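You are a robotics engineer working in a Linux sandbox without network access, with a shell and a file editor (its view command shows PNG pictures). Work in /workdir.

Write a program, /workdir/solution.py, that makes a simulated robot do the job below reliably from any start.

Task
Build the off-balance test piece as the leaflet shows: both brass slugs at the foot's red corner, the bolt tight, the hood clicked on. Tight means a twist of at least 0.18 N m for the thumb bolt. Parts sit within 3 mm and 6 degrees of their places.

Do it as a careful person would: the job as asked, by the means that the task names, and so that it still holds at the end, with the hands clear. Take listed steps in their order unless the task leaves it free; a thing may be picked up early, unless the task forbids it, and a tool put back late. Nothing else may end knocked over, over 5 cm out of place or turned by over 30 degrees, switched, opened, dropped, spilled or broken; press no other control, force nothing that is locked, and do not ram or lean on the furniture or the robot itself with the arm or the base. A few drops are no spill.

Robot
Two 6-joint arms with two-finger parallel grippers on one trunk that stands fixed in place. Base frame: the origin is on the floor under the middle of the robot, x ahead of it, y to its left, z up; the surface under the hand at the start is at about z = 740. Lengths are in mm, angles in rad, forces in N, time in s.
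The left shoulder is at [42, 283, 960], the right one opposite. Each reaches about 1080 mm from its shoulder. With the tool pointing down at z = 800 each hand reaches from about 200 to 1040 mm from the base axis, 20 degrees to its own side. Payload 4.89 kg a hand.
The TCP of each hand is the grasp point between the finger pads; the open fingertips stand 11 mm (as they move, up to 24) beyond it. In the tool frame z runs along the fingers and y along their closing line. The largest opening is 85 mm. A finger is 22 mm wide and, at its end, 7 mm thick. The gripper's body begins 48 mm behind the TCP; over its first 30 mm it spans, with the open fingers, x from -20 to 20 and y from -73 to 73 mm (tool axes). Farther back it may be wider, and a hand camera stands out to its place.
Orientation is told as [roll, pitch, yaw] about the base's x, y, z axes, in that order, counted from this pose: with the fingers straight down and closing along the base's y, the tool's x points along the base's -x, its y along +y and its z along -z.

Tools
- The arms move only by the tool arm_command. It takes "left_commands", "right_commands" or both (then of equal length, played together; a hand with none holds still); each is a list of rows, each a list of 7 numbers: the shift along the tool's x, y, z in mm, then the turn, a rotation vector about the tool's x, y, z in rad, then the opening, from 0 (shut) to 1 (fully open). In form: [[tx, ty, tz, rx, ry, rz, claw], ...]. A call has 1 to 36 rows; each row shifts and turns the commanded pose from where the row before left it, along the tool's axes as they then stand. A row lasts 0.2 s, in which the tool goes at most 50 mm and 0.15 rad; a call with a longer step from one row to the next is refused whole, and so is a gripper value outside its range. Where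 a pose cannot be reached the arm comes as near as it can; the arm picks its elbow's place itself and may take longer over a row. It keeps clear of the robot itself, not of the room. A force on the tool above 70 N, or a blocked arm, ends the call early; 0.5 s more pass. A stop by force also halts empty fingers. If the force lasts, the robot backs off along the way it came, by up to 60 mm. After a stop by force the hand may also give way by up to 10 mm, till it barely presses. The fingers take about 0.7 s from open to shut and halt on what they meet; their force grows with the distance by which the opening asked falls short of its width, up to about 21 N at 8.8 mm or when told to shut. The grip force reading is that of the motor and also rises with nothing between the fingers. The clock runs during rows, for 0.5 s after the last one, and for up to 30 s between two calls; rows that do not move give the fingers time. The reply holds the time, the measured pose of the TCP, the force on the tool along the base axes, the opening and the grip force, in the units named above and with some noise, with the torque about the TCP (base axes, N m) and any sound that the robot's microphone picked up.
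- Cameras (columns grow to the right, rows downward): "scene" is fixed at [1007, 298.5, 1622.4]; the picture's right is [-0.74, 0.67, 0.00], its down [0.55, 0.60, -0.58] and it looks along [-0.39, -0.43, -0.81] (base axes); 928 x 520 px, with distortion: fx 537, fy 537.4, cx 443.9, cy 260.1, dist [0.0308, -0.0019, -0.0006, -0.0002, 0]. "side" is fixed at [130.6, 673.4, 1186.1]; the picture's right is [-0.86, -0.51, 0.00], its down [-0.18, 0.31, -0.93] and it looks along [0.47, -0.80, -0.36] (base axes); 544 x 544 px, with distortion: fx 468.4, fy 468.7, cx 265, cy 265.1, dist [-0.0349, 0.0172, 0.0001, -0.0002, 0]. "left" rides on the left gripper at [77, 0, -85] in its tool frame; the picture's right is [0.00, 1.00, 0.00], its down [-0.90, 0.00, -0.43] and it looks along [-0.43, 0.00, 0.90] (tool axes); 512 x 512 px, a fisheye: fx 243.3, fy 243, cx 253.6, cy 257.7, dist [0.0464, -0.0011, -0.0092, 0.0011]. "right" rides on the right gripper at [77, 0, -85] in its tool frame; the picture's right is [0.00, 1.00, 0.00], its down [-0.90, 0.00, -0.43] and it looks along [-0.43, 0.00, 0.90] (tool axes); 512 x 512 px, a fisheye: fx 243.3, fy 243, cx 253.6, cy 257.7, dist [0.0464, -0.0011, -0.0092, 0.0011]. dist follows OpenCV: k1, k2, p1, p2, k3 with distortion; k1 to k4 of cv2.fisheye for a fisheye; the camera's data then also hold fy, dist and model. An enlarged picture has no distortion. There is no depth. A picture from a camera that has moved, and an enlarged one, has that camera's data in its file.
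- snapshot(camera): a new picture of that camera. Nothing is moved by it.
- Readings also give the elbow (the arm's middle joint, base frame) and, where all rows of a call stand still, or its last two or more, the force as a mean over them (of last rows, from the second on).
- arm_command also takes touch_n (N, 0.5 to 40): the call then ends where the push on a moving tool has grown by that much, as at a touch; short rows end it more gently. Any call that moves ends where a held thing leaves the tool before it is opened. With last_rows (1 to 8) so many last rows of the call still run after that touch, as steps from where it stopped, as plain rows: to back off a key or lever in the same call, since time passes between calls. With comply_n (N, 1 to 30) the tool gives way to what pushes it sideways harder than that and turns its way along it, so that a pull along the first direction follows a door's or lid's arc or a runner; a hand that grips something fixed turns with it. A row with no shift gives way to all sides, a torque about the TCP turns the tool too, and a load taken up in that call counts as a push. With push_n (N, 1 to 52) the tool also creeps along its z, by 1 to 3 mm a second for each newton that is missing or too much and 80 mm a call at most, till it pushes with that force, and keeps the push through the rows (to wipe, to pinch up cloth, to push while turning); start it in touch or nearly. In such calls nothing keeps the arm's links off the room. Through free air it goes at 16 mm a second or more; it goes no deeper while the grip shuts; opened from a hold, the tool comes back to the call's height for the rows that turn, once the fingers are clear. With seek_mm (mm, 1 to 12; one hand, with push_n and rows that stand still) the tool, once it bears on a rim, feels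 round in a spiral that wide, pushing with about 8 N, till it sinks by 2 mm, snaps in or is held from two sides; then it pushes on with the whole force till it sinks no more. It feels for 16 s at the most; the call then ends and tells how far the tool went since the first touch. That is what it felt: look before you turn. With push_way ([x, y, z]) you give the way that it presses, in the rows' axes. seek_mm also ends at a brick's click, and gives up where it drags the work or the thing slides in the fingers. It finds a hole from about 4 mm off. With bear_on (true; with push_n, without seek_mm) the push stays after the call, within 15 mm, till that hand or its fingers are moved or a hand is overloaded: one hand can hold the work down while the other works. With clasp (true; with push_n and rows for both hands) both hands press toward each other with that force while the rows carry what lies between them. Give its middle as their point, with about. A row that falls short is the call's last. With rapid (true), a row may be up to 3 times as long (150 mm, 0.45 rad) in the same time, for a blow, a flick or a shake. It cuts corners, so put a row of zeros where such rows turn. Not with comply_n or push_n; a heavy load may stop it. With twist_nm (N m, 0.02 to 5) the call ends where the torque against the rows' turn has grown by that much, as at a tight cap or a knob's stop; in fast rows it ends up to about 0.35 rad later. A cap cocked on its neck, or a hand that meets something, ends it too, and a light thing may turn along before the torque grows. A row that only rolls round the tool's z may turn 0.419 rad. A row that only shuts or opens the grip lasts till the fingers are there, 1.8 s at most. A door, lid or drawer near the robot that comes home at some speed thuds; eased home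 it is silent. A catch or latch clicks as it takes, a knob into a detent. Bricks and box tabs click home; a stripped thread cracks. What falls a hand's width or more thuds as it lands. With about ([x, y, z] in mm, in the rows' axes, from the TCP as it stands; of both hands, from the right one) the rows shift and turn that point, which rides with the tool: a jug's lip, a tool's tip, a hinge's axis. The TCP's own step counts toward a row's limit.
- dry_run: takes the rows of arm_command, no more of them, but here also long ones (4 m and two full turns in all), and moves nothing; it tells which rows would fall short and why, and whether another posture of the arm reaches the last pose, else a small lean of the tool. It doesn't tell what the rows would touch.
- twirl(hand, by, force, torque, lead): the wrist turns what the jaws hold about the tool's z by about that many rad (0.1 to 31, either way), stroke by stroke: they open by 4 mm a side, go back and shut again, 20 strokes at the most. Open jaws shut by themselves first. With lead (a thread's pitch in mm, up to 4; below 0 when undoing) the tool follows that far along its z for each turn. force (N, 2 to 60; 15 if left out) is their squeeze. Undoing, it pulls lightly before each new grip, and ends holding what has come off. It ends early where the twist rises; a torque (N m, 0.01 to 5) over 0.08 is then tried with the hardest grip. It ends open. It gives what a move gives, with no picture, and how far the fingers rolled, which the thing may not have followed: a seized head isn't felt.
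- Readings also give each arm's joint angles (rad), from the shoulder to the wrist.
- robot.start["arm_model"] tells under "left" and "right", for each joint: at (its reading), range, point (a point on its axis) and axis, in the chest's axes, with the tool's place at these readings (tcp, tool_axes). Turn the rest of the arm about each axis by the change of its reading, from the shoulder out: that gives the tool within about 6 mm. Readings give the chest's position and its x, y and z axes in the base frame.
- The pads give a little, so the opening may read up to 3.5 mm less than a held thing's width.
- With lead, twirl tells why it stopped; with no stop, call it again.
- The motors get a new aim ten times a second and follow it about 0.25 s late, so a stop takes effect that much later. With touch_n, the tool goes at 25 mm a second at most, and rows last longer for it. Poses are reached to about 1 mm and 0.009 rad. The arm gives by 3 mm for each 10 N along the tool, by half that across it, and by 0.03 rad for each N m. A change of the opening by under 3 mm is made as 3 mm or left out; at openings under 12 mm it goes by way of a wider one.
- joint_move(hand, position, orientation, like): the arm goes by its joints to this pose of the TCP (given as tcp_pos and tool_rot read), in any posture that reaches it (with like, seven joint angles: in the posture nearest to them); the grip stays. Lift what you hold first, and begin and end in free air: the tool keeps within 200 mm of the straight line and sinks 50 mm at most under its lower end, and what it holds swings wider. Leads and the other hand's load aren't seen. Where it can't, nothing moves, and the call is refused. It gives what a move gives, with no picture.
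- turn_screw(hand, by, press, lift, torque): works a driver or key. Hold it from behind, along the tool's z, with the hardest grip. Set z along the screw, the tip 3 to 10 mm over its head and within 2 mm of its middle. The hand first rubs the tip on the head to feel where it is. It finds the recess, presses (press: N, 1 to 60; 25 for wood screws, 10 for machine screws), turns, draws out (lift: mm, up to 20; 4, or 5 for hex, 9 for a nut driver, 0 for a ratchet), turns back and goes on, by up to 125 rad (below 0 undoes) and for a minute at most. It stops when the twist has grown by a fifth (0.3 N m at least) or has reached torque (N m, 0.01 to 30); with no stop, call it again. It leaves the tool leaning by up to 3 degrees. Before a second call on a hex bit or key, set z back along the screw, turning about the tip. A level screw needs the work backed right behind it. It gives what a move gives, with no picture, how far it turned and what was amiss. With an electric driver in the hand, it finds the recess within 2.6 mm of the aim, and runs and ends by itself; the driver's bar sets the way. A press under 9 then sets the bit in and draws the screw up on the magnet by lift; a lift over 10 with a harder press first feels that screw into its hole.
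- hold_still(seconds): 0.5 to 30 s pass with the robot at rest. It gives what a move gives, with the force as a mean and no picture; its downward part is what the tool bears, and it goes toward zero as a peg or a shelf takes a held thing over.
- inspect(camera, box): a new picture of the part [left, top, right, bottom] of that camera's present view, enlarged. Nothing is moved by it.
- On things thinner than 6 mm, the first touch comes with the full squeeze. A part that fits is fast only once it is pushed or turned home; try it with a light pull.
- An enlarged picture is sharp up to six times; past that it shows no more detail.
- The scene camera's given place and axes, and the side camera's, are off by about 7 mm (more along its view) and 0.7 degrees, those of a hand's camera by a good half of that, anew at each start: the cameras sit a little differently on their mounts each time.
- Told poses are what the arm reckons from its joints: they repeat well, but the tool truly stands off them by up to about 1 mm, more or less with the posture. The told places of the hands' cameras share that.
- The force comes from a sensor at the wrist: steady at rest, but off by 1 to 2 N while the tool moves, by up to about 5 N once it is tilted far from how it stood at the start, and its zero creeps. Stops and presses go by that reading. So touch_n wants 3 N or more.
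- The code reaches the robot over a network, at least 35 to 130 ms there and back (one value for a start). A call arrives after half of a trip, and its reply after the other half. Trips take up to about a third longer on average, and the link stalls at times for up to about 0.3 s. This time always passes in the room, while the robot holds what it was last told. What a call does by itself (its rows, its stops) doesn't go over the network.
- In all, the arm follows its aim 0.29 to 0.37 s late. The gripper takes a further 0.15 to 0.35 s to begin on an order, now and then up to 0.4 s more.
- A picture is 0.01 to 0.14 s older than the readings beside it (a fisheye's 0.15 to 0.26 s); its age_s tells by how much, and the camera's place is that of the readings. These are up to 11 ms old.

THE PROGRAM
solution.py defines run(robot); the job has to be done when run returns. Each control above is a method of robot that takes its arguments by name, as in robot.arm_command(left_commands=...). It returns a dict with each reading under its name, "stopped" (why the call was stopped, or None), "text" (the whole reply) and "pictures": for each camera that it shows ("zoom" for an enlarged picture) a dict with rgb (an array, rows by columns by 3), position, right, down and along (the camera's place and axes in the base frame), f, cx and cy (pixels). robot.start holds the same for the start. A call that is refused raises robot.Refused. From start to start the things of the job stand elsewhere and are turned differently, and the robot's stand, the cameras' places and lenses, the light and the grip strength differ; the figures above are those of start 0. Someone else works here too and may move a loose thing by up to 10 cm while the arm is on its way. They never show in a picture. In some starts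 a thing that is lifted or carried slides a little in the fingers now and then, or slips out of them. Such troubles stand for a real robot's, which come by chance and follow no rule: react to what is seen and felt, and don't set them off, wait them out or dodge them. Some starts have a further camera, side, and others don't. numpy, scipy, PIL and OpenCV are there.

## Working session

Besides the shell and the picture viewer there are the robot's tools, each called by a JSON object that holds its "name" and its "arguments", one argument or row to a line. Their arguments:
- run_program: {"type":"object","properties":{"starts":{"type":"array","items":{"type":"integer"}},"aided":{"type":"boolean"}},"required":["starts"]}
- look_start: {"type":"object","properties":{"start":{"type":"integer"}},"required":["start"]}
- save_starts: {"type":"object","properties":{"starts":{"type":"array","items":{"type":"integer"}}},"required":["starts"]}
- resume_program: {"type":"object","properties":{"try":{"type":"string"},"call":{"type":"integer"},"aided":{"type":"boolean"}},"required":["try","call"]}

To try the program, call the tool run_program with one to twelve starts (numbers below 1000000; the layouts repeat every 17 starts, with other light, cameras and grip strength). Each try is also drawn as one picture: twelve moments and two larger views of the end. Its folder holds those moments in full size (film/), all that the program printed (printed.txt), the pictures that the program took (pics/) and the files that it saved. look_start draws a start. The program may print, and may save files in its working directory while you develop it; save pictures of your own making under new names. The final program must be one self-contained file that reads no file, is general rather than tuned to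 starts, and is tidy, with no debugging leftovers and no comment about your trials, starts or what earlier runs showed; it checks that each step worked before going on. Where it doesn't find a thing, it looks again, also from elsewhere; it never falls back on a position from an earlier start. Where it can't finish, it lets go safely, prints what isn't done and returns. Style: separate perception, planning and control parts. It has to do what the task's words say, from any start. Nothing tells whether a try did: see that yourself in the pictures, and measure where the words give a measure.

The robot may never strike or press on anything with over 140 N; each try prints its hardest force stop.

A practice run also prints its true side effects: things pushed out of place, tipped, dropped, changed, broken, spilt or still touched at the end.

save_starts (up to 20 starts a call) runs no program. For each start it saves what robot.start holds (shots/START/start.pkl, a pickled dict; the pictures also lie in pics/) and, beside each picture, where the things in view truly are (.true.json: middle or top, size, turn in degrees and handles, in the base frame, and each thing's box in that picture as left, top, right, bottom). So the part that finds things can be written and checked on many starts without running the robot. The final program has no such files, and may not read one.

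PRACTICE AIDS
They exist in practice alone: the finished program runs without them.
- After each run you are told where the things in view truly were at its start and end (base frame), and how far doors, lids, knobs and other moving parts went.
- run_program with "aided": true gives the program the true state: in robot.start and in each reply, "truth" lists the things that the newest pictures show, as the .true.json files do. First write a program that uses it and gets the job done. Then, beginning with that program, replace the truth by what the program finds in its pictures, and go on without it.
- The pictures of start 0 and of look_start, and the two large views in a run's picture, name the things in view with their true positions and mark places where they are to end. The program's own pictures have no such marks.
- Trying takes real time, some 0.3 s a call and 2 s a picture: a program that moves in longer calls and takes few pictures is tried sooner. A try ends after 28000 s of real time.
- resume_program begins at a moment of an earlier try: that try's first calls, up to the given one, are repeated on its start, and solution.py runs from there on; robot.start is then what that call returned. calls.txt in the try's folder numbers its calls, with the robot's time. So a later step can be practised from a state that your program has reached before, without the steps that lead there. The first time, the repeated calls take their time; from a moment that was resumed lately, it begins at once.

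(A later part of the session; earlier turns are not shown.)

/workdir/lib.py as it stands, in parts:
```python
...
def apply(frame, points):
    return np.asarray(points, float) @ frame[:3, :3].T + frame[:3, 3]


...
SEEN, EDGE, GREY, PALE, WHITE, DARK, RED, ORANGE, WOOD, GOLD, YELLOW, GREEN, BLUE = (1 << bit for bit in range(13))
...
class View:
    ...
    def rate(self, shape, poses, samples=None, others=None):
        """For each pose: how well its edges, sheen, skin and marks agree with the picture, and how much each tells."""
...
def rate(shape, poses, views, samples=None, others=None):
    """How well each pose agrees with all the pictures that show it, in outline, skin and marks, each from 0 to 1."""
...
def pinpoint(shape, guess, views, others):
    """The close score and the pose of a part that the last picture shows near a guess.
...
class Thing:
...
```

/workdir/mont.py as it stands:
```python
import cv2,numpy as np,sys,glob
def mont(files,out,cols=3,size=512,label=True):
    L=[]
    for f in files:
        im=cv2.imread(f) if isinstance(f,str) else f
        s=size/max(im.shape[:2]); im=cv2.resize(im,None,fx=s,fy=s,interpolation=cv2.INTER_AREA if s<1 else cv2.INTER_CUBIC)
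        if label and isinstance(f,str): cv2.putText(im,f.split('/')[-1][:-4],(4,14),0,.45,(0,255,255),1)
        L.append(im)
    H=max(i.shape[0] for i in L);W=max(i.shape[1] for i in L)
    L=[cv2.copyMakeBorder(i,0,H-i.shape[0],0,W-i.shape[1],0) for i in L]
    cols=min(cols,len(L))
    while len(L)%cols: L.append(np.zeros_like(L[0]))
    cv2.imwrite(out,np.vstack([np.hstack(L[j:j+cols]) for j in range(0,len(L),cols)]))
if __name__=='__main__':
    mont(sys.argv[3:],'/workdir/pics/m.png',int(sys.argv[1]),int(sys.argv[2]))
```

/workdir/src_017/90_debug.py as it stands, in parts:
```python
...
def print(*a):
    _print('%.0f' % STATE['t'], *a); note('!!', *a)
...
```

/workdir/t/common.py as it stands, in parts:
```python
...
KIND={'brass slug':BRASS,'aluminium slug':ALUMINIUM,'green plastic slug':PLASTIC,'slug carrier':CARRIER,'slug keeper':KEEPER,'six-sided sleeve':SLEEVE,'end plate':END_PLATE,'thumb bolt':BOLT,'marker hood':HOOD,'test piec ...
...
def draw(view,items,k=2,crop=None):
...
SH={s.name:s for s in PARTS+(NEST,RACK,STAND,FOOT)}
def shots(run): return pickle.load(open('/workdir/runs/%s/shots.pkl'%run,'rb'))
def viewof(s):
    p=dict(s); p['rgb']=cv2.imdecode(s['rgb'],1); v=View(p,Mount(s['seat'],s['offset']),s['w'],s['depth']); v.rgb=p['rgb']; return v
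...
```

{"name": "run_program", "arguments": {
  "starts": [84,85,86,87,88,89,90,91,92,93,94,95],
  "aided": true
}}

```text
start 84: the program ran to its end; ended at 734 s after 256 calls; force stops 0; side effects: none; picture: runs/018_start84/film.png
truly, at the start (base frame, mm): brass slug middle [575.0, -74.0, 756.0], turned -168.0 degrees; aluminium slug middle [674.0, 182.0, 756.0], turned 84.0 degrees; aluminium slug middle [889.0, 46.0, 756.0], turned 173.0 degrees; brass slug middle [870.0, 141.0, 756.0], turned 99.0 degrees; green plastic slug middle [612.0, 158.0, 756.0], turned 110.0 degrees; green plastic slug middle [829.0, 18.0, 756.0], turned -7.0 degrees; slug carrier middle [871.0, -46.0, 759.0], turned 21.0 degrees; slug keeper middle [589.0, 17.0, 750.0], turned 115.0 degrees; six-sided sleeve middle [800.0, -383.0, 781.0], turned -119.0 degrees; end plate middle [726.0, -269.0, 751.0], turned -22.0 degrees; thumb bolt middle [844.0, -145.0, 748.0], turned 96.0 degrees; marker hood middle [650.0, -353.0, 753.0], turned -4.0 degrees; tennis ball middle [565.0, 245.0, 777.0], turned 90.0 degrees; small red dish middle [565.0, 245.0, 750.0], turned -90.0 degrees; test piece foot middle [695.0, -100.0, 762.0], turned -90.0 degrees
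truly, at the end (base frame, mm): brass slug middle [695.0, -115.0, 776.0], turned -76.0 degrees; aluminium slug middle [708.0, -92.0, 776.0], turned 75.0 degrees; aluminium slug middle [682.0, -92.0, 776.0], turned 170.0 degrees; brass slug middle [695.0, -115.0, 813.0], turned -113.0 degrees; green plastic slug middle [682.0, -92.0, 813.0], turned 112.0 degrees; green plastic slug middle [708.0, -92.0, 813.0], turned -24.0 degrees; slug carrier middle [695.0, -100.0, 796.0], turned 30.0 degrees; slug keeper middle [695.0, -100.0, 824.0], turned 30.0 degrees; six-sided sleeve middle [695.0, -100.0, 799.0], turned -91.0 degrees; end plate middle [695.0, -100.0, 845.0], turned -31.0 degrees; thumb bolt middle [695.0, -100.0, 821.0], turned 149.0 degrees; marker hood middle [695.0, -100.0, 862.0], turned -92.0 degrees; tennis ball middle [565.0, 245.0, 777.0], turned 90.0 degrees; small red dish middle [565.0, 245.0, 750.0], turned -90.0 degrees
134 injected drop of the aluminium slug
260 injected drop of the brass slug
734 The test piece is built.

start 85: the program ran to its end; ended at 850 s after 284 calls; force stops 0; side effects: none; picture: runs/018_start85/film.png
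truly, at the start (base frame, mm): brass slug middle [552.0, 38.0, 756.0], turned -107.0 degrees; aluminium slug middle [512.0, 223.0, 756.0], turned -124.0 degrees; aluminium slug middle [731.0, 128.0, 756.0], turned -49.0 degrees; brass slug middle [713.0, 267.0, 756.0], turned 38.0 degrees; green plastic slug middle [535.0, 163.0, 756.0], turned -22.0 degrees; green plastic slug middle [672.0, 122.0, 756.0], turned -159.0 degrees; slug carrier middle [674.0, -174.0, 759.0], turned 22.0 degrees; slug keeper middle [807.0, 119.0, 750.0], turned -108.0 degrees; six-sided sleeve middle [824.0, -278.0, 781.0], turned 35.0 degrees; end plate middle [478.0, -205.0, 751.0], turned 163.0 degrees; thumb bolt middle [793.0, -42.0, 748.0], turned -54.0 degrees; marker hood middle [592.0, -71.0, 753.0], turned 166.0 degrees; tennis ball middle [668.0, 444.0, 777.0], turned 110.0 degrees; small red dish middle [668.0, 444.0, 750.0], turned -70.0 degrees; test piece foot middle [645.0, 50.0, 762.0], turned -90.0 degrees
truly, at the end (base frame, mm): brass slug middle [645.0, 35.0, 776.0], turned 175.0 degrees; aluminium slug middle [659.0, 58.0, 776.0], turned -65.0 degrees; aluminium slug middle [632.0, 58.0, 776.0], turned -43.0 degrees; brass slug middle [645.0, 35.0, 813.0], turned -81.0 degrees; green plastic slug middle [632.0, 58.0, 813.0], turned -120.0 degrees; green plastic slug middle [658.0, 57.0, 813.0], turned 138.0 degrees; slug carrier middle [645.0, 50.0, 796.0], turned 29.0 degrees; slug keeper middle [645.0, 50.0, 824.0], turned -90.0 degrees; six-sided sleeve middle [645.0, 50.0, 799.0], turned 89.0 degrees; end plate middle [645.0, 50.0, 845.0], turned 148.0 degrees; thumb bolt middle [645.0, 50.0, 821.0], turned 173.0 degrees; marker hood middle [645.0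, 50.0, 862.0], turned -92.0 degrees; tennis ball middle [668.0, 444.0, 777.0], turned 110.0 degrees; small red dish middle [668.0, 444.0, 750.0], turned -70.0 degrees
184 injected drop of the brass slug
282 injected drop of the green slug
545 the end plate is not in the fingers
792 the hood is not where it was
850 The test piece is built.

start 86: the program ran to its end; ended at 765 s after 275 calls; force stops 0; side effects: none; picture: runs/018_start86/film.png
truly, at the start (base frame, mm): brass slug middle [580.0, 50.0, 761.0], turned -90.0 degrees; aluminium slug middle [512.0, 100.0, 756.0], turned -45.0 degrees; aluminium slug middle [630.0, 100.0, 761.0], turned -90.0 degrees; brass slug middle [549.0, 206.0, 756.0], turned -73.0 degrees; green plastic slug middle [580.0, 100.0, 761.0], turned -90.0 degrees; green plastic slug middle [683.0, 24.0, 756.0], turned 174.0 degrees; slug carrier middle [788.0, 120.0, 759.0], turned 52.0 degrees; slug keeper middle [769.0, 249.0, 750.0], turned 87.0 degrees; six-sided sleeve middle [600.0, -304.0, 781.0], turned -42.0 degrees; end plate middle [753.0, -19.0, 751.0], turned -168.0 degrees; thumb bolt middle [723.0, -352.0, 748.0], turned -62.0 degrees; marker hood middle [456.0, -364.0, 753.0], turned 153.0 degrees; tennis ball middle [658.0, 303.0, 777.0], turned 64.0 degrees; small red dish middle [658.0, 303.0, 750.0], turned -116.0 degrees; test piece foot middle [595.0, -100.0, 762.0], turned -90.0 degrees
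truly, at the end (base frame, mm): brass slug middle [595.0, -115.0, 776.0], turned -149.0 degrees; aluminium slug middle [608.0, -92.0, 776.0], turned -1.0 degrees; aluminium slug middle [582.0, -92.0, 776.0], turned -85.0 degrees; brass slug middle [595.0, -115.0, 813.0], turned -158.0 degrees; green plastic slug middle [582.0, -92.0, 813.0], turned 32.0 degrees; green plastic slug middle [608.0, -92.0, 813.0], turned 21.0 degrees; slug carrier middle [595.0, -100.0, 796.0], turned 30.0 degrees; slug keeper middle [595.0, -100.0, 824.0], turned 150.0 degrees; six-sided sleeve middle [595.0, -100.0, 799.0], turned -31.0 degrees; end plate middle [595.0, -100.0, 845.0], turned -151.0 degrees; thumb bolt middle [595.0, -100.0, 821.0], turned 147.0 degrees; marker hood middle [595.0, -100.0, 862.0], turned -91.0 degrees; tennis ball middle [658.0, 303.0, 777.0], turned 64.0 degrees; small red dish middle [658.0, 303.0, 750.0], turned -116.0 degrees
222 injected drop of the green slug
264 injected drop of the green slug
765 The test piece is built.

start 87: the program ran to its end; ended at 924 s after 326 calls; force stops 0; side effects: none; picture: runs/018_start87/film.png
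truly, at the start (base frame, mm): brass slug middle [563.0, -56.0, 756.0], turned 21.0 degrees; aluminium slug middle [379.0, 43.0, 756.0], turned -127.0 degrees; aluminium slug middle [665.0, -33.0, 756.0], turned 75.0 degrees; brass slug middle [690.0, 2.0, 756.0], turned 111.0 degrees; green plastic slug middle [452.0, -41.0, 756.0], turned -23.0 degrees; green plastic slug middle [645.0, 6.0, 756.0], turned -174.0 degrees; slug carrier middle [424.0, -169.0, 759.0], turned 140.0 degrees; slug keeper middle [378.0, 126.0, 750.0], turned -103.0 degrees; six-sided sleeve middle [699.0, -158.0, 781.0], turned 26.0 degrees; end plate middle [656.0, -466.0, 751.0], turned -47.0 degrees; thumb bolt middle [606.0, -360.0, 748.0], turned -24.0 degrees; marker hood middle [421.0, -420.0, 753.0], turned 124.0 degrees; tennis ball middle [653.0, 179.0, 777.0], turned 62.0 degrees; small red dish middle [653.0, 179.0, 750.0], turned -118.0 degrees; test piece foot middle [545.0, -150.0, 762.0], turned -90.0 degrees; test piece leaflet middle [922.0, -193.0, 873.0], turned -88.0 degrees
truly, at the end (base frame, mm): brass slug middle [545.0, -164.0, 813.0], turned -35.0 degrees; aluminium slug middle [559.0, -142.0, 776.0], turned 162.0 degrees; aluminium slug middle [532.0, -142.0, 776.0], turned -90.0 degrees; brass slug middle [545.0, -165.0, 776.0], turned -180.0 degrees; green plastic slug middle [558.0, -142.0, 813.0], turned -13.0 degrees; green plastic slug middle [532.0, -142.0, 813.0], turned -172.0 degrees; slug carrier middle [545.0, -149.0, 796.0], turned 149.0 degrees; slug keeper middle [545.0, -150.0, 824.0], turned 149.0 degrees; six-sided sleeve middle [545.0, -149.0, 799.0], turned 89.0 degrees; end plate middle [545.0, -149.0, 845.0], turned -32.0 degrees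; thumb bolt middle [545.0, -150.0, 821.0], turned -172.0 degrees; marker hood middle [545.0, -149.0, 862.0], turned -92.0 degrees
141 injected drop of the aluminium slug
214 there is no way to take hold of the aluminium slug
325 injected drop of the brass slug
673 injected drop of the bolt
924 The test piece is built.

start 88: the program ran to its end; ended at 1010 s after 346 calls; force stops 0; side effects: none; picture: runs/018_start88/film.png
truly, at the start (base frame, mm): brass slug middle [468.0, 57.0, 756.0], turned -60.0 degrees; aluminium slug middle [530.0, 200.0, 761.0], turned -90.0 degrees; aluminium slug middle [652.0, 154.0, 756.0], turned 68.0 degrees; brass slug middle [580.0, 200.0, 761.0], turned -90.0 degrees; green plastic slug middle [497.0, 129.0, 756.0], turned -148.0 degrees; green plastic slug middle [578.0, 24.0, 747.0], turned 0.0 degrees; slug carrier middle [651.0, 9.0, 759.0], turned 49.0 degrees; slug keeper middle [743.0, 159.0, 750.0], turned -63.0 degrees; six-sided sleeve middle [762.0, -73.0, 781.0], turned -96.0 degrees; end plate middle [748.0, 34.0, 751.0], turned 177.0 degrees; thumb bolt middle [592.0, -151.0, 748.0], turned 10.0 degrees; marker hood middle [493.0, -269.0, 753.0], turned -122.0 degrees; tennis ball middle [657.0, 335.0, 777.0], turned 62.0 degrees; small red dish middle [657.0, 335.0, 750.0], turned -118.0 degrees; test piece foot middle [545.0, -50.0, 762.0], turned -90.0 degrees; test piece leaflet middle [938.0, 42.0, 873.0], turned -94.0 degrees
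truly, at the end (base frame, mm): brass slug middle [545.0, -65.0, 776.0], turned 29.0 degrees; aluminium slug middle [532.0, -42.0, 776.0], turned -81.0 degrees; aluminium slug middle [559.0, -43.0, 776.0], turned 116.0 degrees; brass slug middle [545.0, -65.0, 813.0], turned 136.0 degrees; green plastic slug middle [559.0, -42.0, 813.0], turned 13.0 degrees; green plastic slug middle [532.0, -42.0, 813.0], turned 108.0 degrees; slug carrier middle [545.0, -50.0, 796.0], turned 29.0 degrees; slug keeper middle [545.0, -50.0, 824.0], turned -91.0 degrees; six-sided sleeve middle [545.0, -50.0, 799.0], turned -91.0 degrees; end plate middle [545.0, -50.0, 845.0], turned 148.0 degrees; thumb bolt middle [545.0, -50.0, 821.0], turned 86.0 degrees; marker hood middle [545.0, -50.0, 862.0], turned -92.0 degrees; tennis ball middle [657.0, 335.0, 777.0], turned 62.0 degrees; small red dish middle [657.0, 335.0, 750.0], turned -118.0 degrees
180 injected drop of the brass slug
264 injected drop of the carrier
357 injected drop of the green slug
433 the green slug is not in the fingers
956 the hood is not where it was
1010 The test piece is built.

start 89: the program ran to its end; ended at 755 s after 262 calls; force stops 0; side effects: none; picture: runs/018_start89/film.png
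truly, at the start (base frame, mm): brass slug middle [480.0, 113.0, 756.0], turned 122.0 degrees; aluminium slug middle [546.0, 251.0, 756.0], turned 17.0 degrees; aluminium slug middle [730.0, 250.0, 761.0], turned -90.0 degrees; brass slug middle [582.0, 316.0, 756.0], turned 86.0 degrees; green plastic slug middle [570.0, 183.0, 756.0], turned -159.0 degrees; green plastic slug middle [771.0, 90.0, 756.0], turned -143.0 degrees; slug carrier middle [842.0, 128.0, 759.0], turned 18.0 degrees; slug keeper middle [837.0, 250.0, 750.0], turned 91.0 degrees; six-sided sleeve middle [713.0, -42.0, 781.0], turned -38.0 degrees; end plate middle [644.0, -355.0, 751.0], turned -58.0 degrees; thumb bolt middle [883.0, -51.0, 748.0], turned -69.0 degrees; marker hood middle [663.0, -161.0, 753.0], turned 121.0 degrees; tennis ball middle [596.0, 429.0, 777.0], turned 56.0 degrees; small red dish middle [596.0, 429.0, 750.0], turned -124.0 degrees; test piece foot middle [695.0, 50.0, 762.0], turned -90.0 degrees
truly, at the end (base frame, mm): brass slug middle [695.0, 35.0, 813.0], turned 51.0 degrees; aluminium slug middle [708.0, 58.0, 776.0], turned 68.0 degrees; aluminium slug middle [682.0, 58.0, 776.0], turned -95.0 degrees; brass slug middle [695.0, 35.0, 776.0], turned 12.0 degrees; green plastic slug middle [682.0, 58.0, 813.0], turned -165.0 degrees; green plastic slug middle [709.0, 58.0, 813.0], turned -157.0 degrees; slug carrier middle [695.0, 50.0, 796.0], turned 30.0 degrees; slug keeper middle [695.0, 50.0, 824.0], turned 150.0 degrees; six-sided sleeve middle [695.0, 50.0, 799.0], turned -31.0 degrees; end plate middle [695.0, 50.0, 845.0], turned -31.0 degrees; thumb bolt middle [695.0, 50.0, 821.0], turned 102.0 degrees; marker hood middle [695.0, 50.0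, 862.0], turned -91.0 degrees; tennis ball middle [596.0, 429.0, 777.0], turned 56.0 degrees; small red dish middle [596.0, 429.0, 750.0], turned -124.0 degrees
229 injected drop of the green slug
287 injected drop of the green slug
498 injected drop of the bolt
755 The test piece is built.

start 90: the program ran to its end; ended at 912 s after 355 calls; force stops 0; side effects: none; picture: runs/018_start90/film.png
truly, at the start (base frame, mm): brass slug middle [608.0, 67.0, 756.0], turned -55.0 degrees; aluminium slug middle [660.0, 307.0, 756.0], turned -92.0 degrees; aluminium slug middle [730.0, 200.0, 761.0], turned -90.0 degrees; brass slug middle [796.0, 140.0, 756.0], turned 48.0 degrees; green plastic slug middle [581.0, 160.0, 756.0], turned -16.0 degrees; green plastic slug middle [770.0, 65.0, 756.0], turned 134.0 degrees; slug carrier middle [773.0, -38.0, 759.0], turned 91.0 degrees; slug keeper middle [805.0, 276.0, 750.0], turned 64.0 degrees; six-sided sleeve middle [725.0, -343.0, 781.0], turned 67.0 degrees; end plate middle [902.0, -252.0, 751.0], turned -174.0 degrees; thumb bolt middle [743.0, -160.0, 748.0], turned 116.0 degrees; marker hood middle [531.0, -70.0, 753.0], turned -53.0 degrees; test piece foot middle [695.0, 0.0, 762.0], turned -90.0 degrees; tennis ball middle [736.0, 406.0, 777.0], turned 92.0 degrees; small red dish middle [736.0, 406.0, 750.0], turned -88.0 degrees
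truly, at the end (base frame, mm): brass slug middle [695.0, -14.0, 813.0], turned 9.0 degrees; aluminium slug middle [682.0, 8.0, 776.0], turned -166.0 degrees; aluminium slug middle [708.0, 8.0, 776.0], turned -119.0 degrees; brass slug middle [695.0, -15.0, 776.0], turned -33.0 degrees; green plastic slug middle [708.0, 9.0, 813.0], turned -33.0 degrees; green plastic slug middle [682.0, 8.0, 813.0], turned 173.0 degrees; slug carrier middle [695.0, 1.0, 796.0], turned 150.0 degrees; slug keeper middle [695.0, 1.0, 824.0], turned 30.0 degrees; six-sided sleeve middle [695.0, 1.0, 799.0], turned 90.0 degrees; end plate middle [599.0, -281.0, 768.0], turned -60.0 degrees; thumb bolt middle [743.0, -160.0, 748.0], turned 116.0 degrees; marker hood middle [531.0, -70.0, 753.0], turned -53.0 degrees; tennis ball middle [736.0, 406.0, 777.0], turned 92.0 degrees; small red dish middle [736.0, 406.0, 750.0], turned -88.0 degrees
137 injected drop of the aluminium slug
300 injected drop of the green slug
501 injected drop of the end plate
565 the end plate is not where it was
603 the end plate is not where it was
691 the end plate is not where it was
882 Stopped: the end plate is not to be found.
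912 Not done: end plate, bolt in its hole, bolt tight, hood clicked on.

start 91: the program ran to its end; ended at 1073 s after 401 calls; force stops 0; side effects: none; picture: runs/018_start91/film.png
truly, at the start (base frame, mm): brass slug middle [590.0, 114.0, 756.0], turned 76.0 degrees; aluminium slug middle [557.0, 149.0, 756.0], turned -84.0 degrees; aluminium slug middle [730.0, 200.0, 761.0], turned -90.0 degrees; brass slug middle [730.0, 250.0, 761.0], turned -90.0 degrees; green plastic slug middle [589.0, 155.0, 756.0], turned 10.0 degrees; green plastic slug middle [730.0, 150.0, 761.0], turned -90.0 degrees; slug carrier middle [576.0, -23.0, 759.0], turned 11.0 degrees; slug keeper middle [815.0, 277.0, 750.0], turned 179.0 degrees; six-sided sleeve middle [616.0, -121.0, 781.0], turned 149.0 degrees; end plate middle [853.0, 89.0, 751.0], turned 8.0 degrees; thumb bolt middle [839.0, -4.0, 748.0], turned 140.0 degrees; marker hood middle [723.0, -269.0, 753.0], turned -75.0 degrees; tennis ball middle [587.0, 383.0, 777.0], turned 125.0 degrees; small red dish middle [587.0, 383.0, 750.0], turned -55.0 degrees; test piece foot middle [695.0, 0.0, 762.0], turned -90.0 degrees
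truly, at the end (base frame, mm): brass slug middle [695.0, -15.0, 813.0], turned 128.0 degrees; aluminium slug middle [708.0, 8.0, 776.0], turned -96.0 degrees; aluminium slug middle [682.0, 8.0, 776.0], turned -87.0 degrees; brass slug middle [695.0, -15.0, 776.0], turned -160.0 degrees; green plastic slug middle [708.0, 8.0, 813.0], turned -4.0 degrees; green plastic slug middle [682.0, 8.0, 813.0], turned -87.0 degrees; slug carrier middle [695.0, 0.0, 796.0], turned 29.0 degrees; slug keeper middle [695.0, 0.0, 824.0], turned -91.0 degrees; six-sided sleeve middle [695.0, 0.0, 799.0], turned 149.0 degrees; end plate middle [695.0, 0.0, 845.0], turned -31.0 degrees; thumb bolt middle [695.0, 0.0, 821.0], turned 104.0 degrees; marker hood middle [695.0, 0.0, 862.0], turned -91.0 degrees; tennis ball middle [587.0, 383.0, 777.0], turned 125.0 degrees; small red dish middle [587.0, 383.0, 750.0], turned -55.0 degrees
176 injected drop of the brass slug
222 injected drop of the brass slug
303 the carrier is not where it was
866 injected drop of the hood
1073 The test piece is built.

start 92: the program ran to its end; ended at 809 s after 278 calls; force stops 0; side effects: none; picture: runs/018_start92/film.png
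truly, at the start (base frame, mm): brass slug middle [558.0, 44.0, 756.0], turned -180.0 degrees; aluminium slug middle [475.0, 110.0, 756.0], turned 135.0 degrees; aluminium slug middle [839.0, -13.0, 756.0], turned -130.0 degrees; brass slug middle [773.0, 77.0, 756.0], turned -48.0 degrees; green plastic slug middle [630.0, 100.0, 761.0], turned -90.0 degrees; green plastic slug middle [717.0, 50.0, 756.0], turned 38.0 degrees; slug carrier middle [750.0, -111.0, 759.0], turned -37.0 degrees; slug keeper middle [753.0, -13.0, 750.0], turned -103.0 degrees; six-sided sleeve middle [581.0, -445.0, 781.0], turned -137.0 degrees; end plate middle [542.0, -111.0, 751.0], turned -108.0 degrees; thumb bolt middle [664.0, -236.0, 748.0], turned 150.0 degrees; marker hood middle [419.0, -262.0, 753.0], turned -173.0 degrees; test piece foot middle [645.0, -100.0, 762.0], turned -90.0 degrees; tennis ball middle [762.0, 245.0, 777.0], turned 93.0 degrees; small red dish middle [762.0, 245.0, 750.0], turned -87.0 degrees
truly, at the end (base frame, mm): brass slug middle [645.0, -115.0, 813.0], turned -98.0 degrees; aluminium slug middle [632.0, -92.0, 776.0], turned -13.0 degrees; aluminium slug middle [658.0, -92.0, 776.0], turned -116.0 degrees; brass slug middle [645.0, -115.0, 776.0], turned -137.0 degrees; green plastic slug middle [632.0, -92.0, 813.0], turned -122.0 degrees; green plastic slug middle [659.0, -92.0, 813.0], turned 76.0 degrees; slug carrier middle [645.0, -100.0, 796.0], turned -91.0 degrees; slug keeper middle [645.0, -100.0, 824.0], turned 29.0 degrees; six-sided sleeve middle [645.0, -100.0, 799.0], turned -91.0 degrees; end plate middle [646.0, -100.0, 845.0], turned -91.0 degrees; thumb bolt middle [645.0, -100.0, 821.0], turned 124.0 degrees;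 marker hood middle [646.0, -100.0, 862.0], turned -91.0 degrees
136 injected drop of the aluminium slug
401 injected drop of the keeper
541 injected drop of the bolt
810 The test piece is built.

start 93: the program ran to its end; ended at 765 s after 271 calls; force stops 0; side effects: none; picture: runs/018_start93/film.png
truly, at the start (base frame, mm): brass slug middle [461.0, -36.0, 756.0], turned 84.0 degrees; aluminium slug middle [376.0, 117.0, 756.0], turned 65.0 degrees; aluminium slug middle [630.0, 200.0, 761.0], turned -90.0 degrees; brass slug middle [630.0, 250.0, 761.0], turned -90.0 degrees; green plastic slug middle [580.0, 200.0, 761.0], turned -90.0 degrees; green plastic slug middle [731.0, 34.0, 756.0], turned -29.0 degrees; slug carrier middle [740.0, 283.0, 759.0], turned 37.0 degrees; slug keeper middle [747.0, 171.0, 750.0], turned 163.0 degrees; six-sided sleeve middle [729.0, -378.0, 781.0], turned -64.0 degrees; end plate middle [798.0, -4.0, 751.0], turned -20.0 degrees; thumb bolt middle [817.0, -243.0, 748.0], turned -49.0 degrees; marker hood middle [377.0, -162.0, 753.0], turned -42.0 degrees; tennis ball middle [459.0, 349.0, 777.0], turned 70.0 degrees; test piece foot middle [595.0, 0.0, 762.0], turned -90.0 degrees; small red dish middle [459.0, 349.0, 750.0], turned -110.0 degrees
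truly, at the end (base frame, mm): brass slug middle [594.0, -15.0, 813.0], turned 154.0 degrees; aluminium slug middle [582.0, 8.0, 776.0], turned 84.0 degrees; aluminium slug middle [608.0, 7.0, 776.0], turned -51.0 degrees; brass slug middle [595.0, -15.0, 776.0], turned -172.0 degrees; green plastic slug middle [608.0, 8.0, 813.0], turned -127.0 degrees; green plastic slug middle [582.0, 8.0, 813.0], turned 131.0 degrees; slug carrier middle [595.0, 0.0, 796.0], turned 29.0 degrees; slug keeper middle [595.0, 0.0, 824.0], turned 149.0 degrees; six-sided sleeve middle [595.0, 0.0, 799.0], turned -31.0 degrees; end plate middle [595.0, 0.0, 845.0], turned -31.0 degrees; thumb bolt middle [595.0, 0.0, 821.0], turned -83.0 degrees; marker hood middle [595.0, 0.0, 862.0], turned -92.0 degrees; tennis ball middle [459.0, 349.0, 777.0], turned 70.0 degrees; small red dish middle [459.0, 349.0, 750.0], turned -110.0 degrees
223 injected drop of the green slug
402 the sleeve is not where it was
438 injected drop of the sleeve
765 The test piece is built.

start 94: the program ran to its end; ended at 908 s after 316 calls; force stops 0; side effects: none; picture: runs/018_start94/film.png
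truly, at the start (base frame, mm): brass slug middle [562.0, -53.0, 756.0], turned 23.0 degrees; aluminium slug middle [510.0, 74.0, 756.0], turned -156.0 degrees; aluminium slug middle [680.0, 100.0, 761.0], turned -90.0 degrees; brass slug middle [680.0, 150.0, 761.0], turned -90.0 degrees; green plastic slug middle [565.0, 50.0, 756.0], turned -63.0 degrees; green plastic slug middle [602.0, -19.0, 756.0], turned -139.0 degrees; slug carrier middle [808.0, 6.0, 759.0], turned 2.0 degrees; slug keeper middle [856.0, 159.0, 750.0], turned 177.0 degrees; six-sided sleeve middle [890.0, -231.0, 781.0], turned -135.0 degrees; end plate middle [774.0, -92.0, 751.0], turned 139.0 degrees; thumb bolt middle [697.0, -282.0, 748.0], turned 110.0 degrees; marker hood middle [523.0, -424.0, 753.0], turned -179.0 degrees; tennis ball middle [525.0, 271.0, 777.0], turned 99.0 degrees; small red dish middle [525.0, 271.0, 750.0], turned -81.0 degrees; test piece foot middle [645.0, -100.0, 762.0], turned -90.0 degrees
truly, at the end (base frame, mm): brass slug middle [645.0, -115.0, 813.0], turned 89.0 degrees; aluminium slug middle [658.0, -92.0, 776.0], turned -136.0 degrees; aluminium slug middle [632.0, -92.0, 776.0], turned -102.0 degrees; brass slug middle [645.0, -115.0, 776.0], turned -177.0 degrees; green plastic slug middle [658.0, -92.0, 813.0], turned -56.0 degrees; green plastic slug middle [632.0, -92.0, 813.0], turned -137.0 degrees; slug carrier middle [645.0, -100.0, 796.0], turned 30.0 degrees; slug keeper middle [645.0, -100.0, 824.0], turned 150.0 degrees; six-sided sleeve middle [645.0, -100.0, 799.0], turned -91.0 degrees; end plate middle [645.0, -100.0, 845.0], turned -91.0 degrees; thumb bolt middle [645.0, -100.0, 821.0], turned 145.0 degrees; marker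 hood middle [645.0, -100.0, 862.0], turned -91.0 degrees; tennis ball middle [525.0, 271.0, 777.0], turned 99.0 degrees; small red dish middle [525.0, 271.0, 750.0], turned -81.0 degrees
196 injected drop of the brass slug
270 injected drop of the carrier
598 injected drop of the end plate
908 The test piece is built.

start 95: the program ran to its end; ended at 957 s after 326 calls; force stops 0; side effects: none; picture: runs/018_start95/film.png
truly, at the start (base frame, mm): brass slug middle [689.0, -82.0, 756.0], turned -56.0 degrees; aluminium slug middle [602.0, 119.0, 756.0], turned 129.0 degrees; aluminium slug middle [730.0, 50.0, 761.0], turned -90.0 degrees; brass slug middle [754.0, 127.0, 756.0], turned -101.0 degrees; green plastic slug middle [626.0, 28.0, 756.0], turned 60.0 degrees; green plastic slug middle [816.0, -105.0, 756.0], turned 94.0 degrees; slug carrier middle [777.0, -246.0, 759.0], turned -133.0 degrees; slug keeper middle [822.0, 73.0, 750.0], turned -131.0 degrees; six-sided sleeve middle [683.0, -551.0, 781.0], turned -7.0 degrees; end plate middle [680.0, -330.0, 751.0], turned -115.0 degrees; thumb bolt middle [763.0, -385.0, 748.0], turned -94.0 degrees; marker hood middle [636.0, -437.0, 753.0], turned 13.0 degrees; tennis ball middle [640.0, 218.0, 777.0], turned 91.0 degrees; small red dish middle [640.0, 218.0, 750.0], turned -89.0 degrees; test piece foot middle [695.0, -150.0, 762.0], turned -90.0 degrees
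truly, at the end (base frame, mm): brass slug middle [695.0, -166.0, 776.0], turned -11.0 degrees; aluminium slug middle [682.0, -143.0, 776.0], turned -59.0 degrees; aluminium slug middle [708.0, -143.0, 776.0], turned -145.0 degrees; brass slug middle [694.0, -165.0, 813.0], turned 173.0 degrees; green plastic slug middle [682.0, -142.0, 813.0], turned -24.0 degrees; green plastic slug middle [708.0, -143.0, 813.0], turned 82.0 degrees; slug carrier middle [695.0, -150.0, 796.0], turned -91.0 degrees; slug keeper middle [695.0, -150.0, 824.0], turned 149.0 degrees; six-sided sleeve middle [695.0, -150.0, 799.0], turned 28.0 degrees; end plate middle [695.0, -150.0, 845.0], turned -93.0 degrees; thumb bolt middle [695.0, -150.0, 821.0], turned 152.0 degrees; marker hood middle [695.0, -150.0, 862.0], turned -93.0 degrees
140 injected drop of the aluminium slug
334 injected drop of the green slug
787 injected drop of the hood
957 The test piece is built.
```

```bash
cd /workdir && export OMP_NUM_THREADS=1; awk '/STEP end/{f=1} f' runs/018_start90/log.txt | grep "PLAN\|!!\|STOCK\|REFINE\|TRUE\|look_closely" | cut -c1-200; cat t/h3.py t/k7.py
```

```text
 486.7 PLAN end plate [ 901.7 -252.7  750.4] right final w 56 tilts 0 0 q7 [3.5 6.5]
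 490.8   shot 64 look_closely
 490.8 REFINE end plate 0.59 [ 0.4  0.8 -0.  -0.  -0.  -0.1] tilt 0.0
 490.8 TRUE [ 902.1 -251.9  750.4] [([902.0, -252.0, 751.0], -174.0, 0)]
 490.8 PLAN end plate [ 902.1 -251.9  750.4] right final w 56 tilts 0 0 q7 [3.4 6.5]
 500.9 !! injected drop of the end plate
 513.4 STOCK missing [] end[802 -32 750]180 bol[ 744 -159  749]84 hoo[530 -69 754]0
 513.4 PLAN end plate [802.1 -32.2 750.4] right table [ 591.  -285.2  768. ] w 64.66323014923807 tilts 45 45 q7 [-75.7  33.7]
 534.8   shot 67 look_closely
 534.8 REFINE end plate 0.64 [ 0.1  1.3  0.   0.   0.  -0.3] tilt 180.0
 534.8 TRUE [802.2 -30.9 750.4] [([802.0, -32.0, 751.0], -164.0, 180)]
 534.8 PLAN end plate [802.2 -30.9 750.4] right table [ 591.  -285.2  768. ] w 64.66323014923807 tilts 45 45 q7 [-76.2  33.7]
 555.7 PLAN end plate [ 600. -280.  768.] right table [ 600. -280.  740.] w 64.66323014923807 tilts 60 30 q7 [10.9 -0.7]
 564.6   shot 69 look_closely
 564.6 REFINE end plate 0.27 [-1.6 -0.9  0.   0.  -0.  -0.3] tilt 90.0
 564.6 !! the end plate is not where it was
 583.1 STOCK missing [] end[ 599 -281  768]90 bol[ 744 -159  749]84 hoo[530 -66 754]0
 583.1 PLAN end plate [ 599.1 -280.7  768. ] right table [ 500. -340.  740.] w 64.66323014923807 tilts 60 30 q7 [11.2  8.8]
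 602.6   shot 73 look_closely
 602.6 REFINE end plate 0.28 [-0.7 -0.2  0.   0.  -0.  -0.9] tilt 90.0
 602.6 !! the end plate is not where it was
 656.8 STOCK missing [] end[ 600 -281  768]90 bol[ 744 -160  749]84 hoo[530 -70 754]0
 656.8 PLAN end plate [ 599.7 -280.8  768. ] right table [ 500. -340.  740.] w 64.66323014923807 tilts 60 30 q7 [11.   8.8]
 690.9   shot 88 look_closely
 690.9 REFINE end plate 0.28 [-1.2 -0.   0.   0.  -0.  -0.5] tilt 90.0
 690.9 !! the end plate is not where it was
 709.1 STOCK missing ['end plate'] bol[ 743 -159  749]84 hoo[531 -70 754]0
 771.7 STOCK missing ['end plate'] bol[ 743 -160  749]84 hoo[530 -70 753]0
 817.1 STOCK missing ['end plate'] bol[ 744 -160  749]84 hoo[530 -66 753]0
 882.2 STOCK missing ['end plate'] bol[ 744 -160  749]84 hoo[530 -70 753]0
 882.2 !! Stopped: the end plate is not to be found.
 912.0 !! Not done: end plate, bolt in its hole, bolt tight, hood clicked on.
from common import *
run=sys.argv[1]; S=shots(run); ims=[label(cv2.imdecode(S[int(i)]['rgb'],1)[...,::-1].copy(),i+' '+S[int(i)]['tag']) for i in sys.argv[2:]]
while len(ims)%3: ims.append(ims[0]*0)
cv2.imwrite('/workdir/pics/m.png',np.vstack([np.hstack(ims[i:i+3]) for i in range(0,len(ims),3)]))
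# close looks at lying alu slugs
from k0 import *
def close(s,guess):
    v=viewof(s); th=[Thing(SH[n],p,l) for n,p,l in s['things']]
    me=min((t for t in th if t.shape is ALUMINIUM),key=lambda t:norm(t.middle-apply(guess,ALUMINIUM.middle)))
    o=[x for t in th if t is not me for x in t.solids]
    if hasattr(lib,'pinpoint'): return v,o,lib.pinpoint(ALUMINIUM,guess,[v],o)[1]
    _,p=refine(ALUMINIUM,fit(ALUMINIUM,guess,[v],o,reaches=(4,2.5)),[v],o); p=fit(ALUMINIUM,p,[v],o,reaches=CLOSE)
    return v,o,p
if __name__=='__main__':
  ims=[]; rng=np.random.default_rng(0); allr=[]
  for run in ['016_start%d'%k for k in range(64,72)]:
    S=shots(run)
    for i,s in enumerate(S):
        if s['tag']!='look_closely': continue
        T=slugs_in(S,[i]); 
        if not T: print(run,i,'no truth'); continue
        aim=apply(s['tool'],(0,0,65)); T=min(T,key=lambda t:norm(apply(t,ALUMINIUM.middle)-aim))
        if abs(T[2,2])>.1: continue
        out=[]
        for d in (0,-4.5,4.5):
            side=np.cross(UP,T[:3,2]); g=shift(*(d*side+rng.normal()*T[:3,2]))@T@pose(turn=(rng.normal()*.04,0,0))
            v,o,p=close(s,g); e=apply(p,ALUMINIUM.middle)-apply(T,ALUMINIUM.middle)
            out.append((close_score(ALUMINIUM,p,[v],o),e@side,e@T[:3,2],np.arccos(min(1,abs(p[:3,2]@T[:3,2])))/DEG))
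            if d==0: ims.append(label(draw(v,[(ALUMINIUM,p)],1,(apply(p,ALUMINIUM.middle),300)),'%s:%d'%(run[-2:],i)))
        out=np.array(out); allr.append(out)
        if out[:,0].min()<.35 or abs(out[:,1:3]).max()>1.5 or out[:,3].max()>4: print(run[-2:],i,*out.round(2))
  allr=np.array(allr); print(len(allr),'score',np.percentile(allr[...,0],(0,5,25,50)),'side',np.percentile(abs(allr[...,1]),(50,90,100)),'along',np.percentile(abs(allr[...,2]),(50,90,100)),'ang',np.percentile(allr[...,3],(50,90,100)))
  mont(ims[:32],'pics/m.png',8,200)
```

```bash
cd /workdir && export OMP_NUM_THREADS=1; cat > t/n1.py <<'E'
from common import *
run=sys.argv[1]; S=shots(run); sh=SH[sys.argv[2]]; ims=[]
for i in map(int,sys.argv[3:]):
    s=S[i]; v=viewof(s); th=[Thing(SH[n],p,l) for n,p,l in s['things']]
    aim=apply(s['tool'],(0,0,65)); me=min((t for t in th if t.shape is sh),key=lambda t:norm(t.middle-aim)); o=[x for t in th if t is not me for x in t.solids]
    r,p=pinpoint(sh,me.pose,[v],o); print(i,r,rate(sh,p[None],[v],others=o)[:,0],apply(p,sh.middle),p[:3,2],[ (t['centre'],t['yaw'],t['tilt']) for t in s['truth'] or [] if t['name'] in KIND and KIND[t['name']] is sh])
    v.rgb=np.uint8((v.rgb/255.)**.6*255); ims.append(draw(v,[(sh,p)],2)[::1,::1])
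    ims.append(cv2.resize(np.dstack([np.uint8(np.hypot(*v.slopes)*255),np.uint8(v.colours&DARK>0)*120,np.uint8(v.colours&(GOLD|YELLOW)>0)*200]),None,fx=2,fy=2))
mont(ims,'pics/m.png',4,500)
E
python3 t/n1.py 018_start90 "end plate" 69 73 88 67; grep -h "REFINE" runs/01[4578]_start*/log.txt | awk '{n=$3; if ($4 !~ /^[0-9-]/) {n=$3$4; v=$5} else v=$4; t=$NF; printf "%s %d %s\n", n, (t+5)/10, v}' | sort -k1,1 -k2,2n -k3,3n | awk '{k=$1" "$2*10; if (c[k]++<7) a[k]=a[k]" "$3} END{for(k in a) print k, c[k], a[k]}' | sort
```

```text
69 0.27087989442877725 [0.52 0.98 0.05] [ 598.43 -280.97  768.  ] [0.87 0.5  0.  ] [([599.0, -281.0, 768.0], -60.0, 90)]
73 0.27743245214935414 [0.53 0.98 0.05] [ 598.45 -280.97  768.01] [0.87 0.5  0.  ] [([599.0, -281.0, 768.0], -60.0, 90)]
88 0.2787445536754348 [0.53 0.98 0.05] [ 598.49 -280.85  768.  ] [0.87 0.5  0.  ] [([599.0, -281.0, 768.0], -60.0, 90)]
67 0.6381425405753409 [0.64 0.82 1.  ] [802.16 -30.88 750.41] [-0.  0. -1.] [([802.0, -32.0, 751.0], -164.0, 180)]
aluminiumslug 0 122  0.44 0.47 0.47 0.48 0.48 0.48 0.49
aluminiumslug 40 2  0.07 0.30
aluminiumslug 60 2  0.06 0.45
aluminiumslug 80 5  0.19 0.23 0.24 0.27 0.36
aluminiumslug 90 28  0.25 0.29 0.29 0.41 0.42 0.43 0.49
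bolt 80 81  0.29 0.33 0.35 0.36 0.36 0.39 0.39
bolt 90 1  0.58
brassslug 0 101  0.56 0.57 0.57 0.57 0.57 0.58 0.58
brassslug 90 11  0.40 0.46 0.58 0.58 0.58 0.61 0.65
carrier 0 53  0.00 0.00 0.34 0.49 0.56 0.58 0.61
carrier 180 8  0.00 0.64 0.64 0.70 0.71 0.74 0.75
carrier 90 5  0.65 0.69 0.70 0.71 0.76
endplate 0 52  0.00 0.13 0.53 0.53 0.54 0.54 0.54
endplate 10 1  0.54
endplate 180 1  0.64
endplate 90 3  0.27 0.28 0.28
greenslug 0 103  0.60 0.61 0.61 0.61 0.61 0.62 0.62
greenslug 90 27  0.30 0.47 0.47 0.52 0.53 0.54 0.55
hood 0 50  0.00 0.01 0.48 0.70 0.70 0.71 0.71
hood 10 1  0.72
hood 170 1  0.38
hood 180 3  0.06 0.88 0.89
hood 90 34  0.47 0.50 0.50 0.50 0.51 0.51 0.51
keeper 0 50  0.62 0.62 0.62 0.63 0.63 0.63 0.63
keeper 10 1  0.67
keeper 170 1  0.61
keeper 180 1  0.64
keeper 90 3  0.01 0.54 0.57
sleeve 0 47  0.06 0.70 0.71 0.71 0.73 0.74 0.74
sleeve 180 4  0.72 0.78 0.78 0.79
sleeve 90 2  0.78 0.83
```

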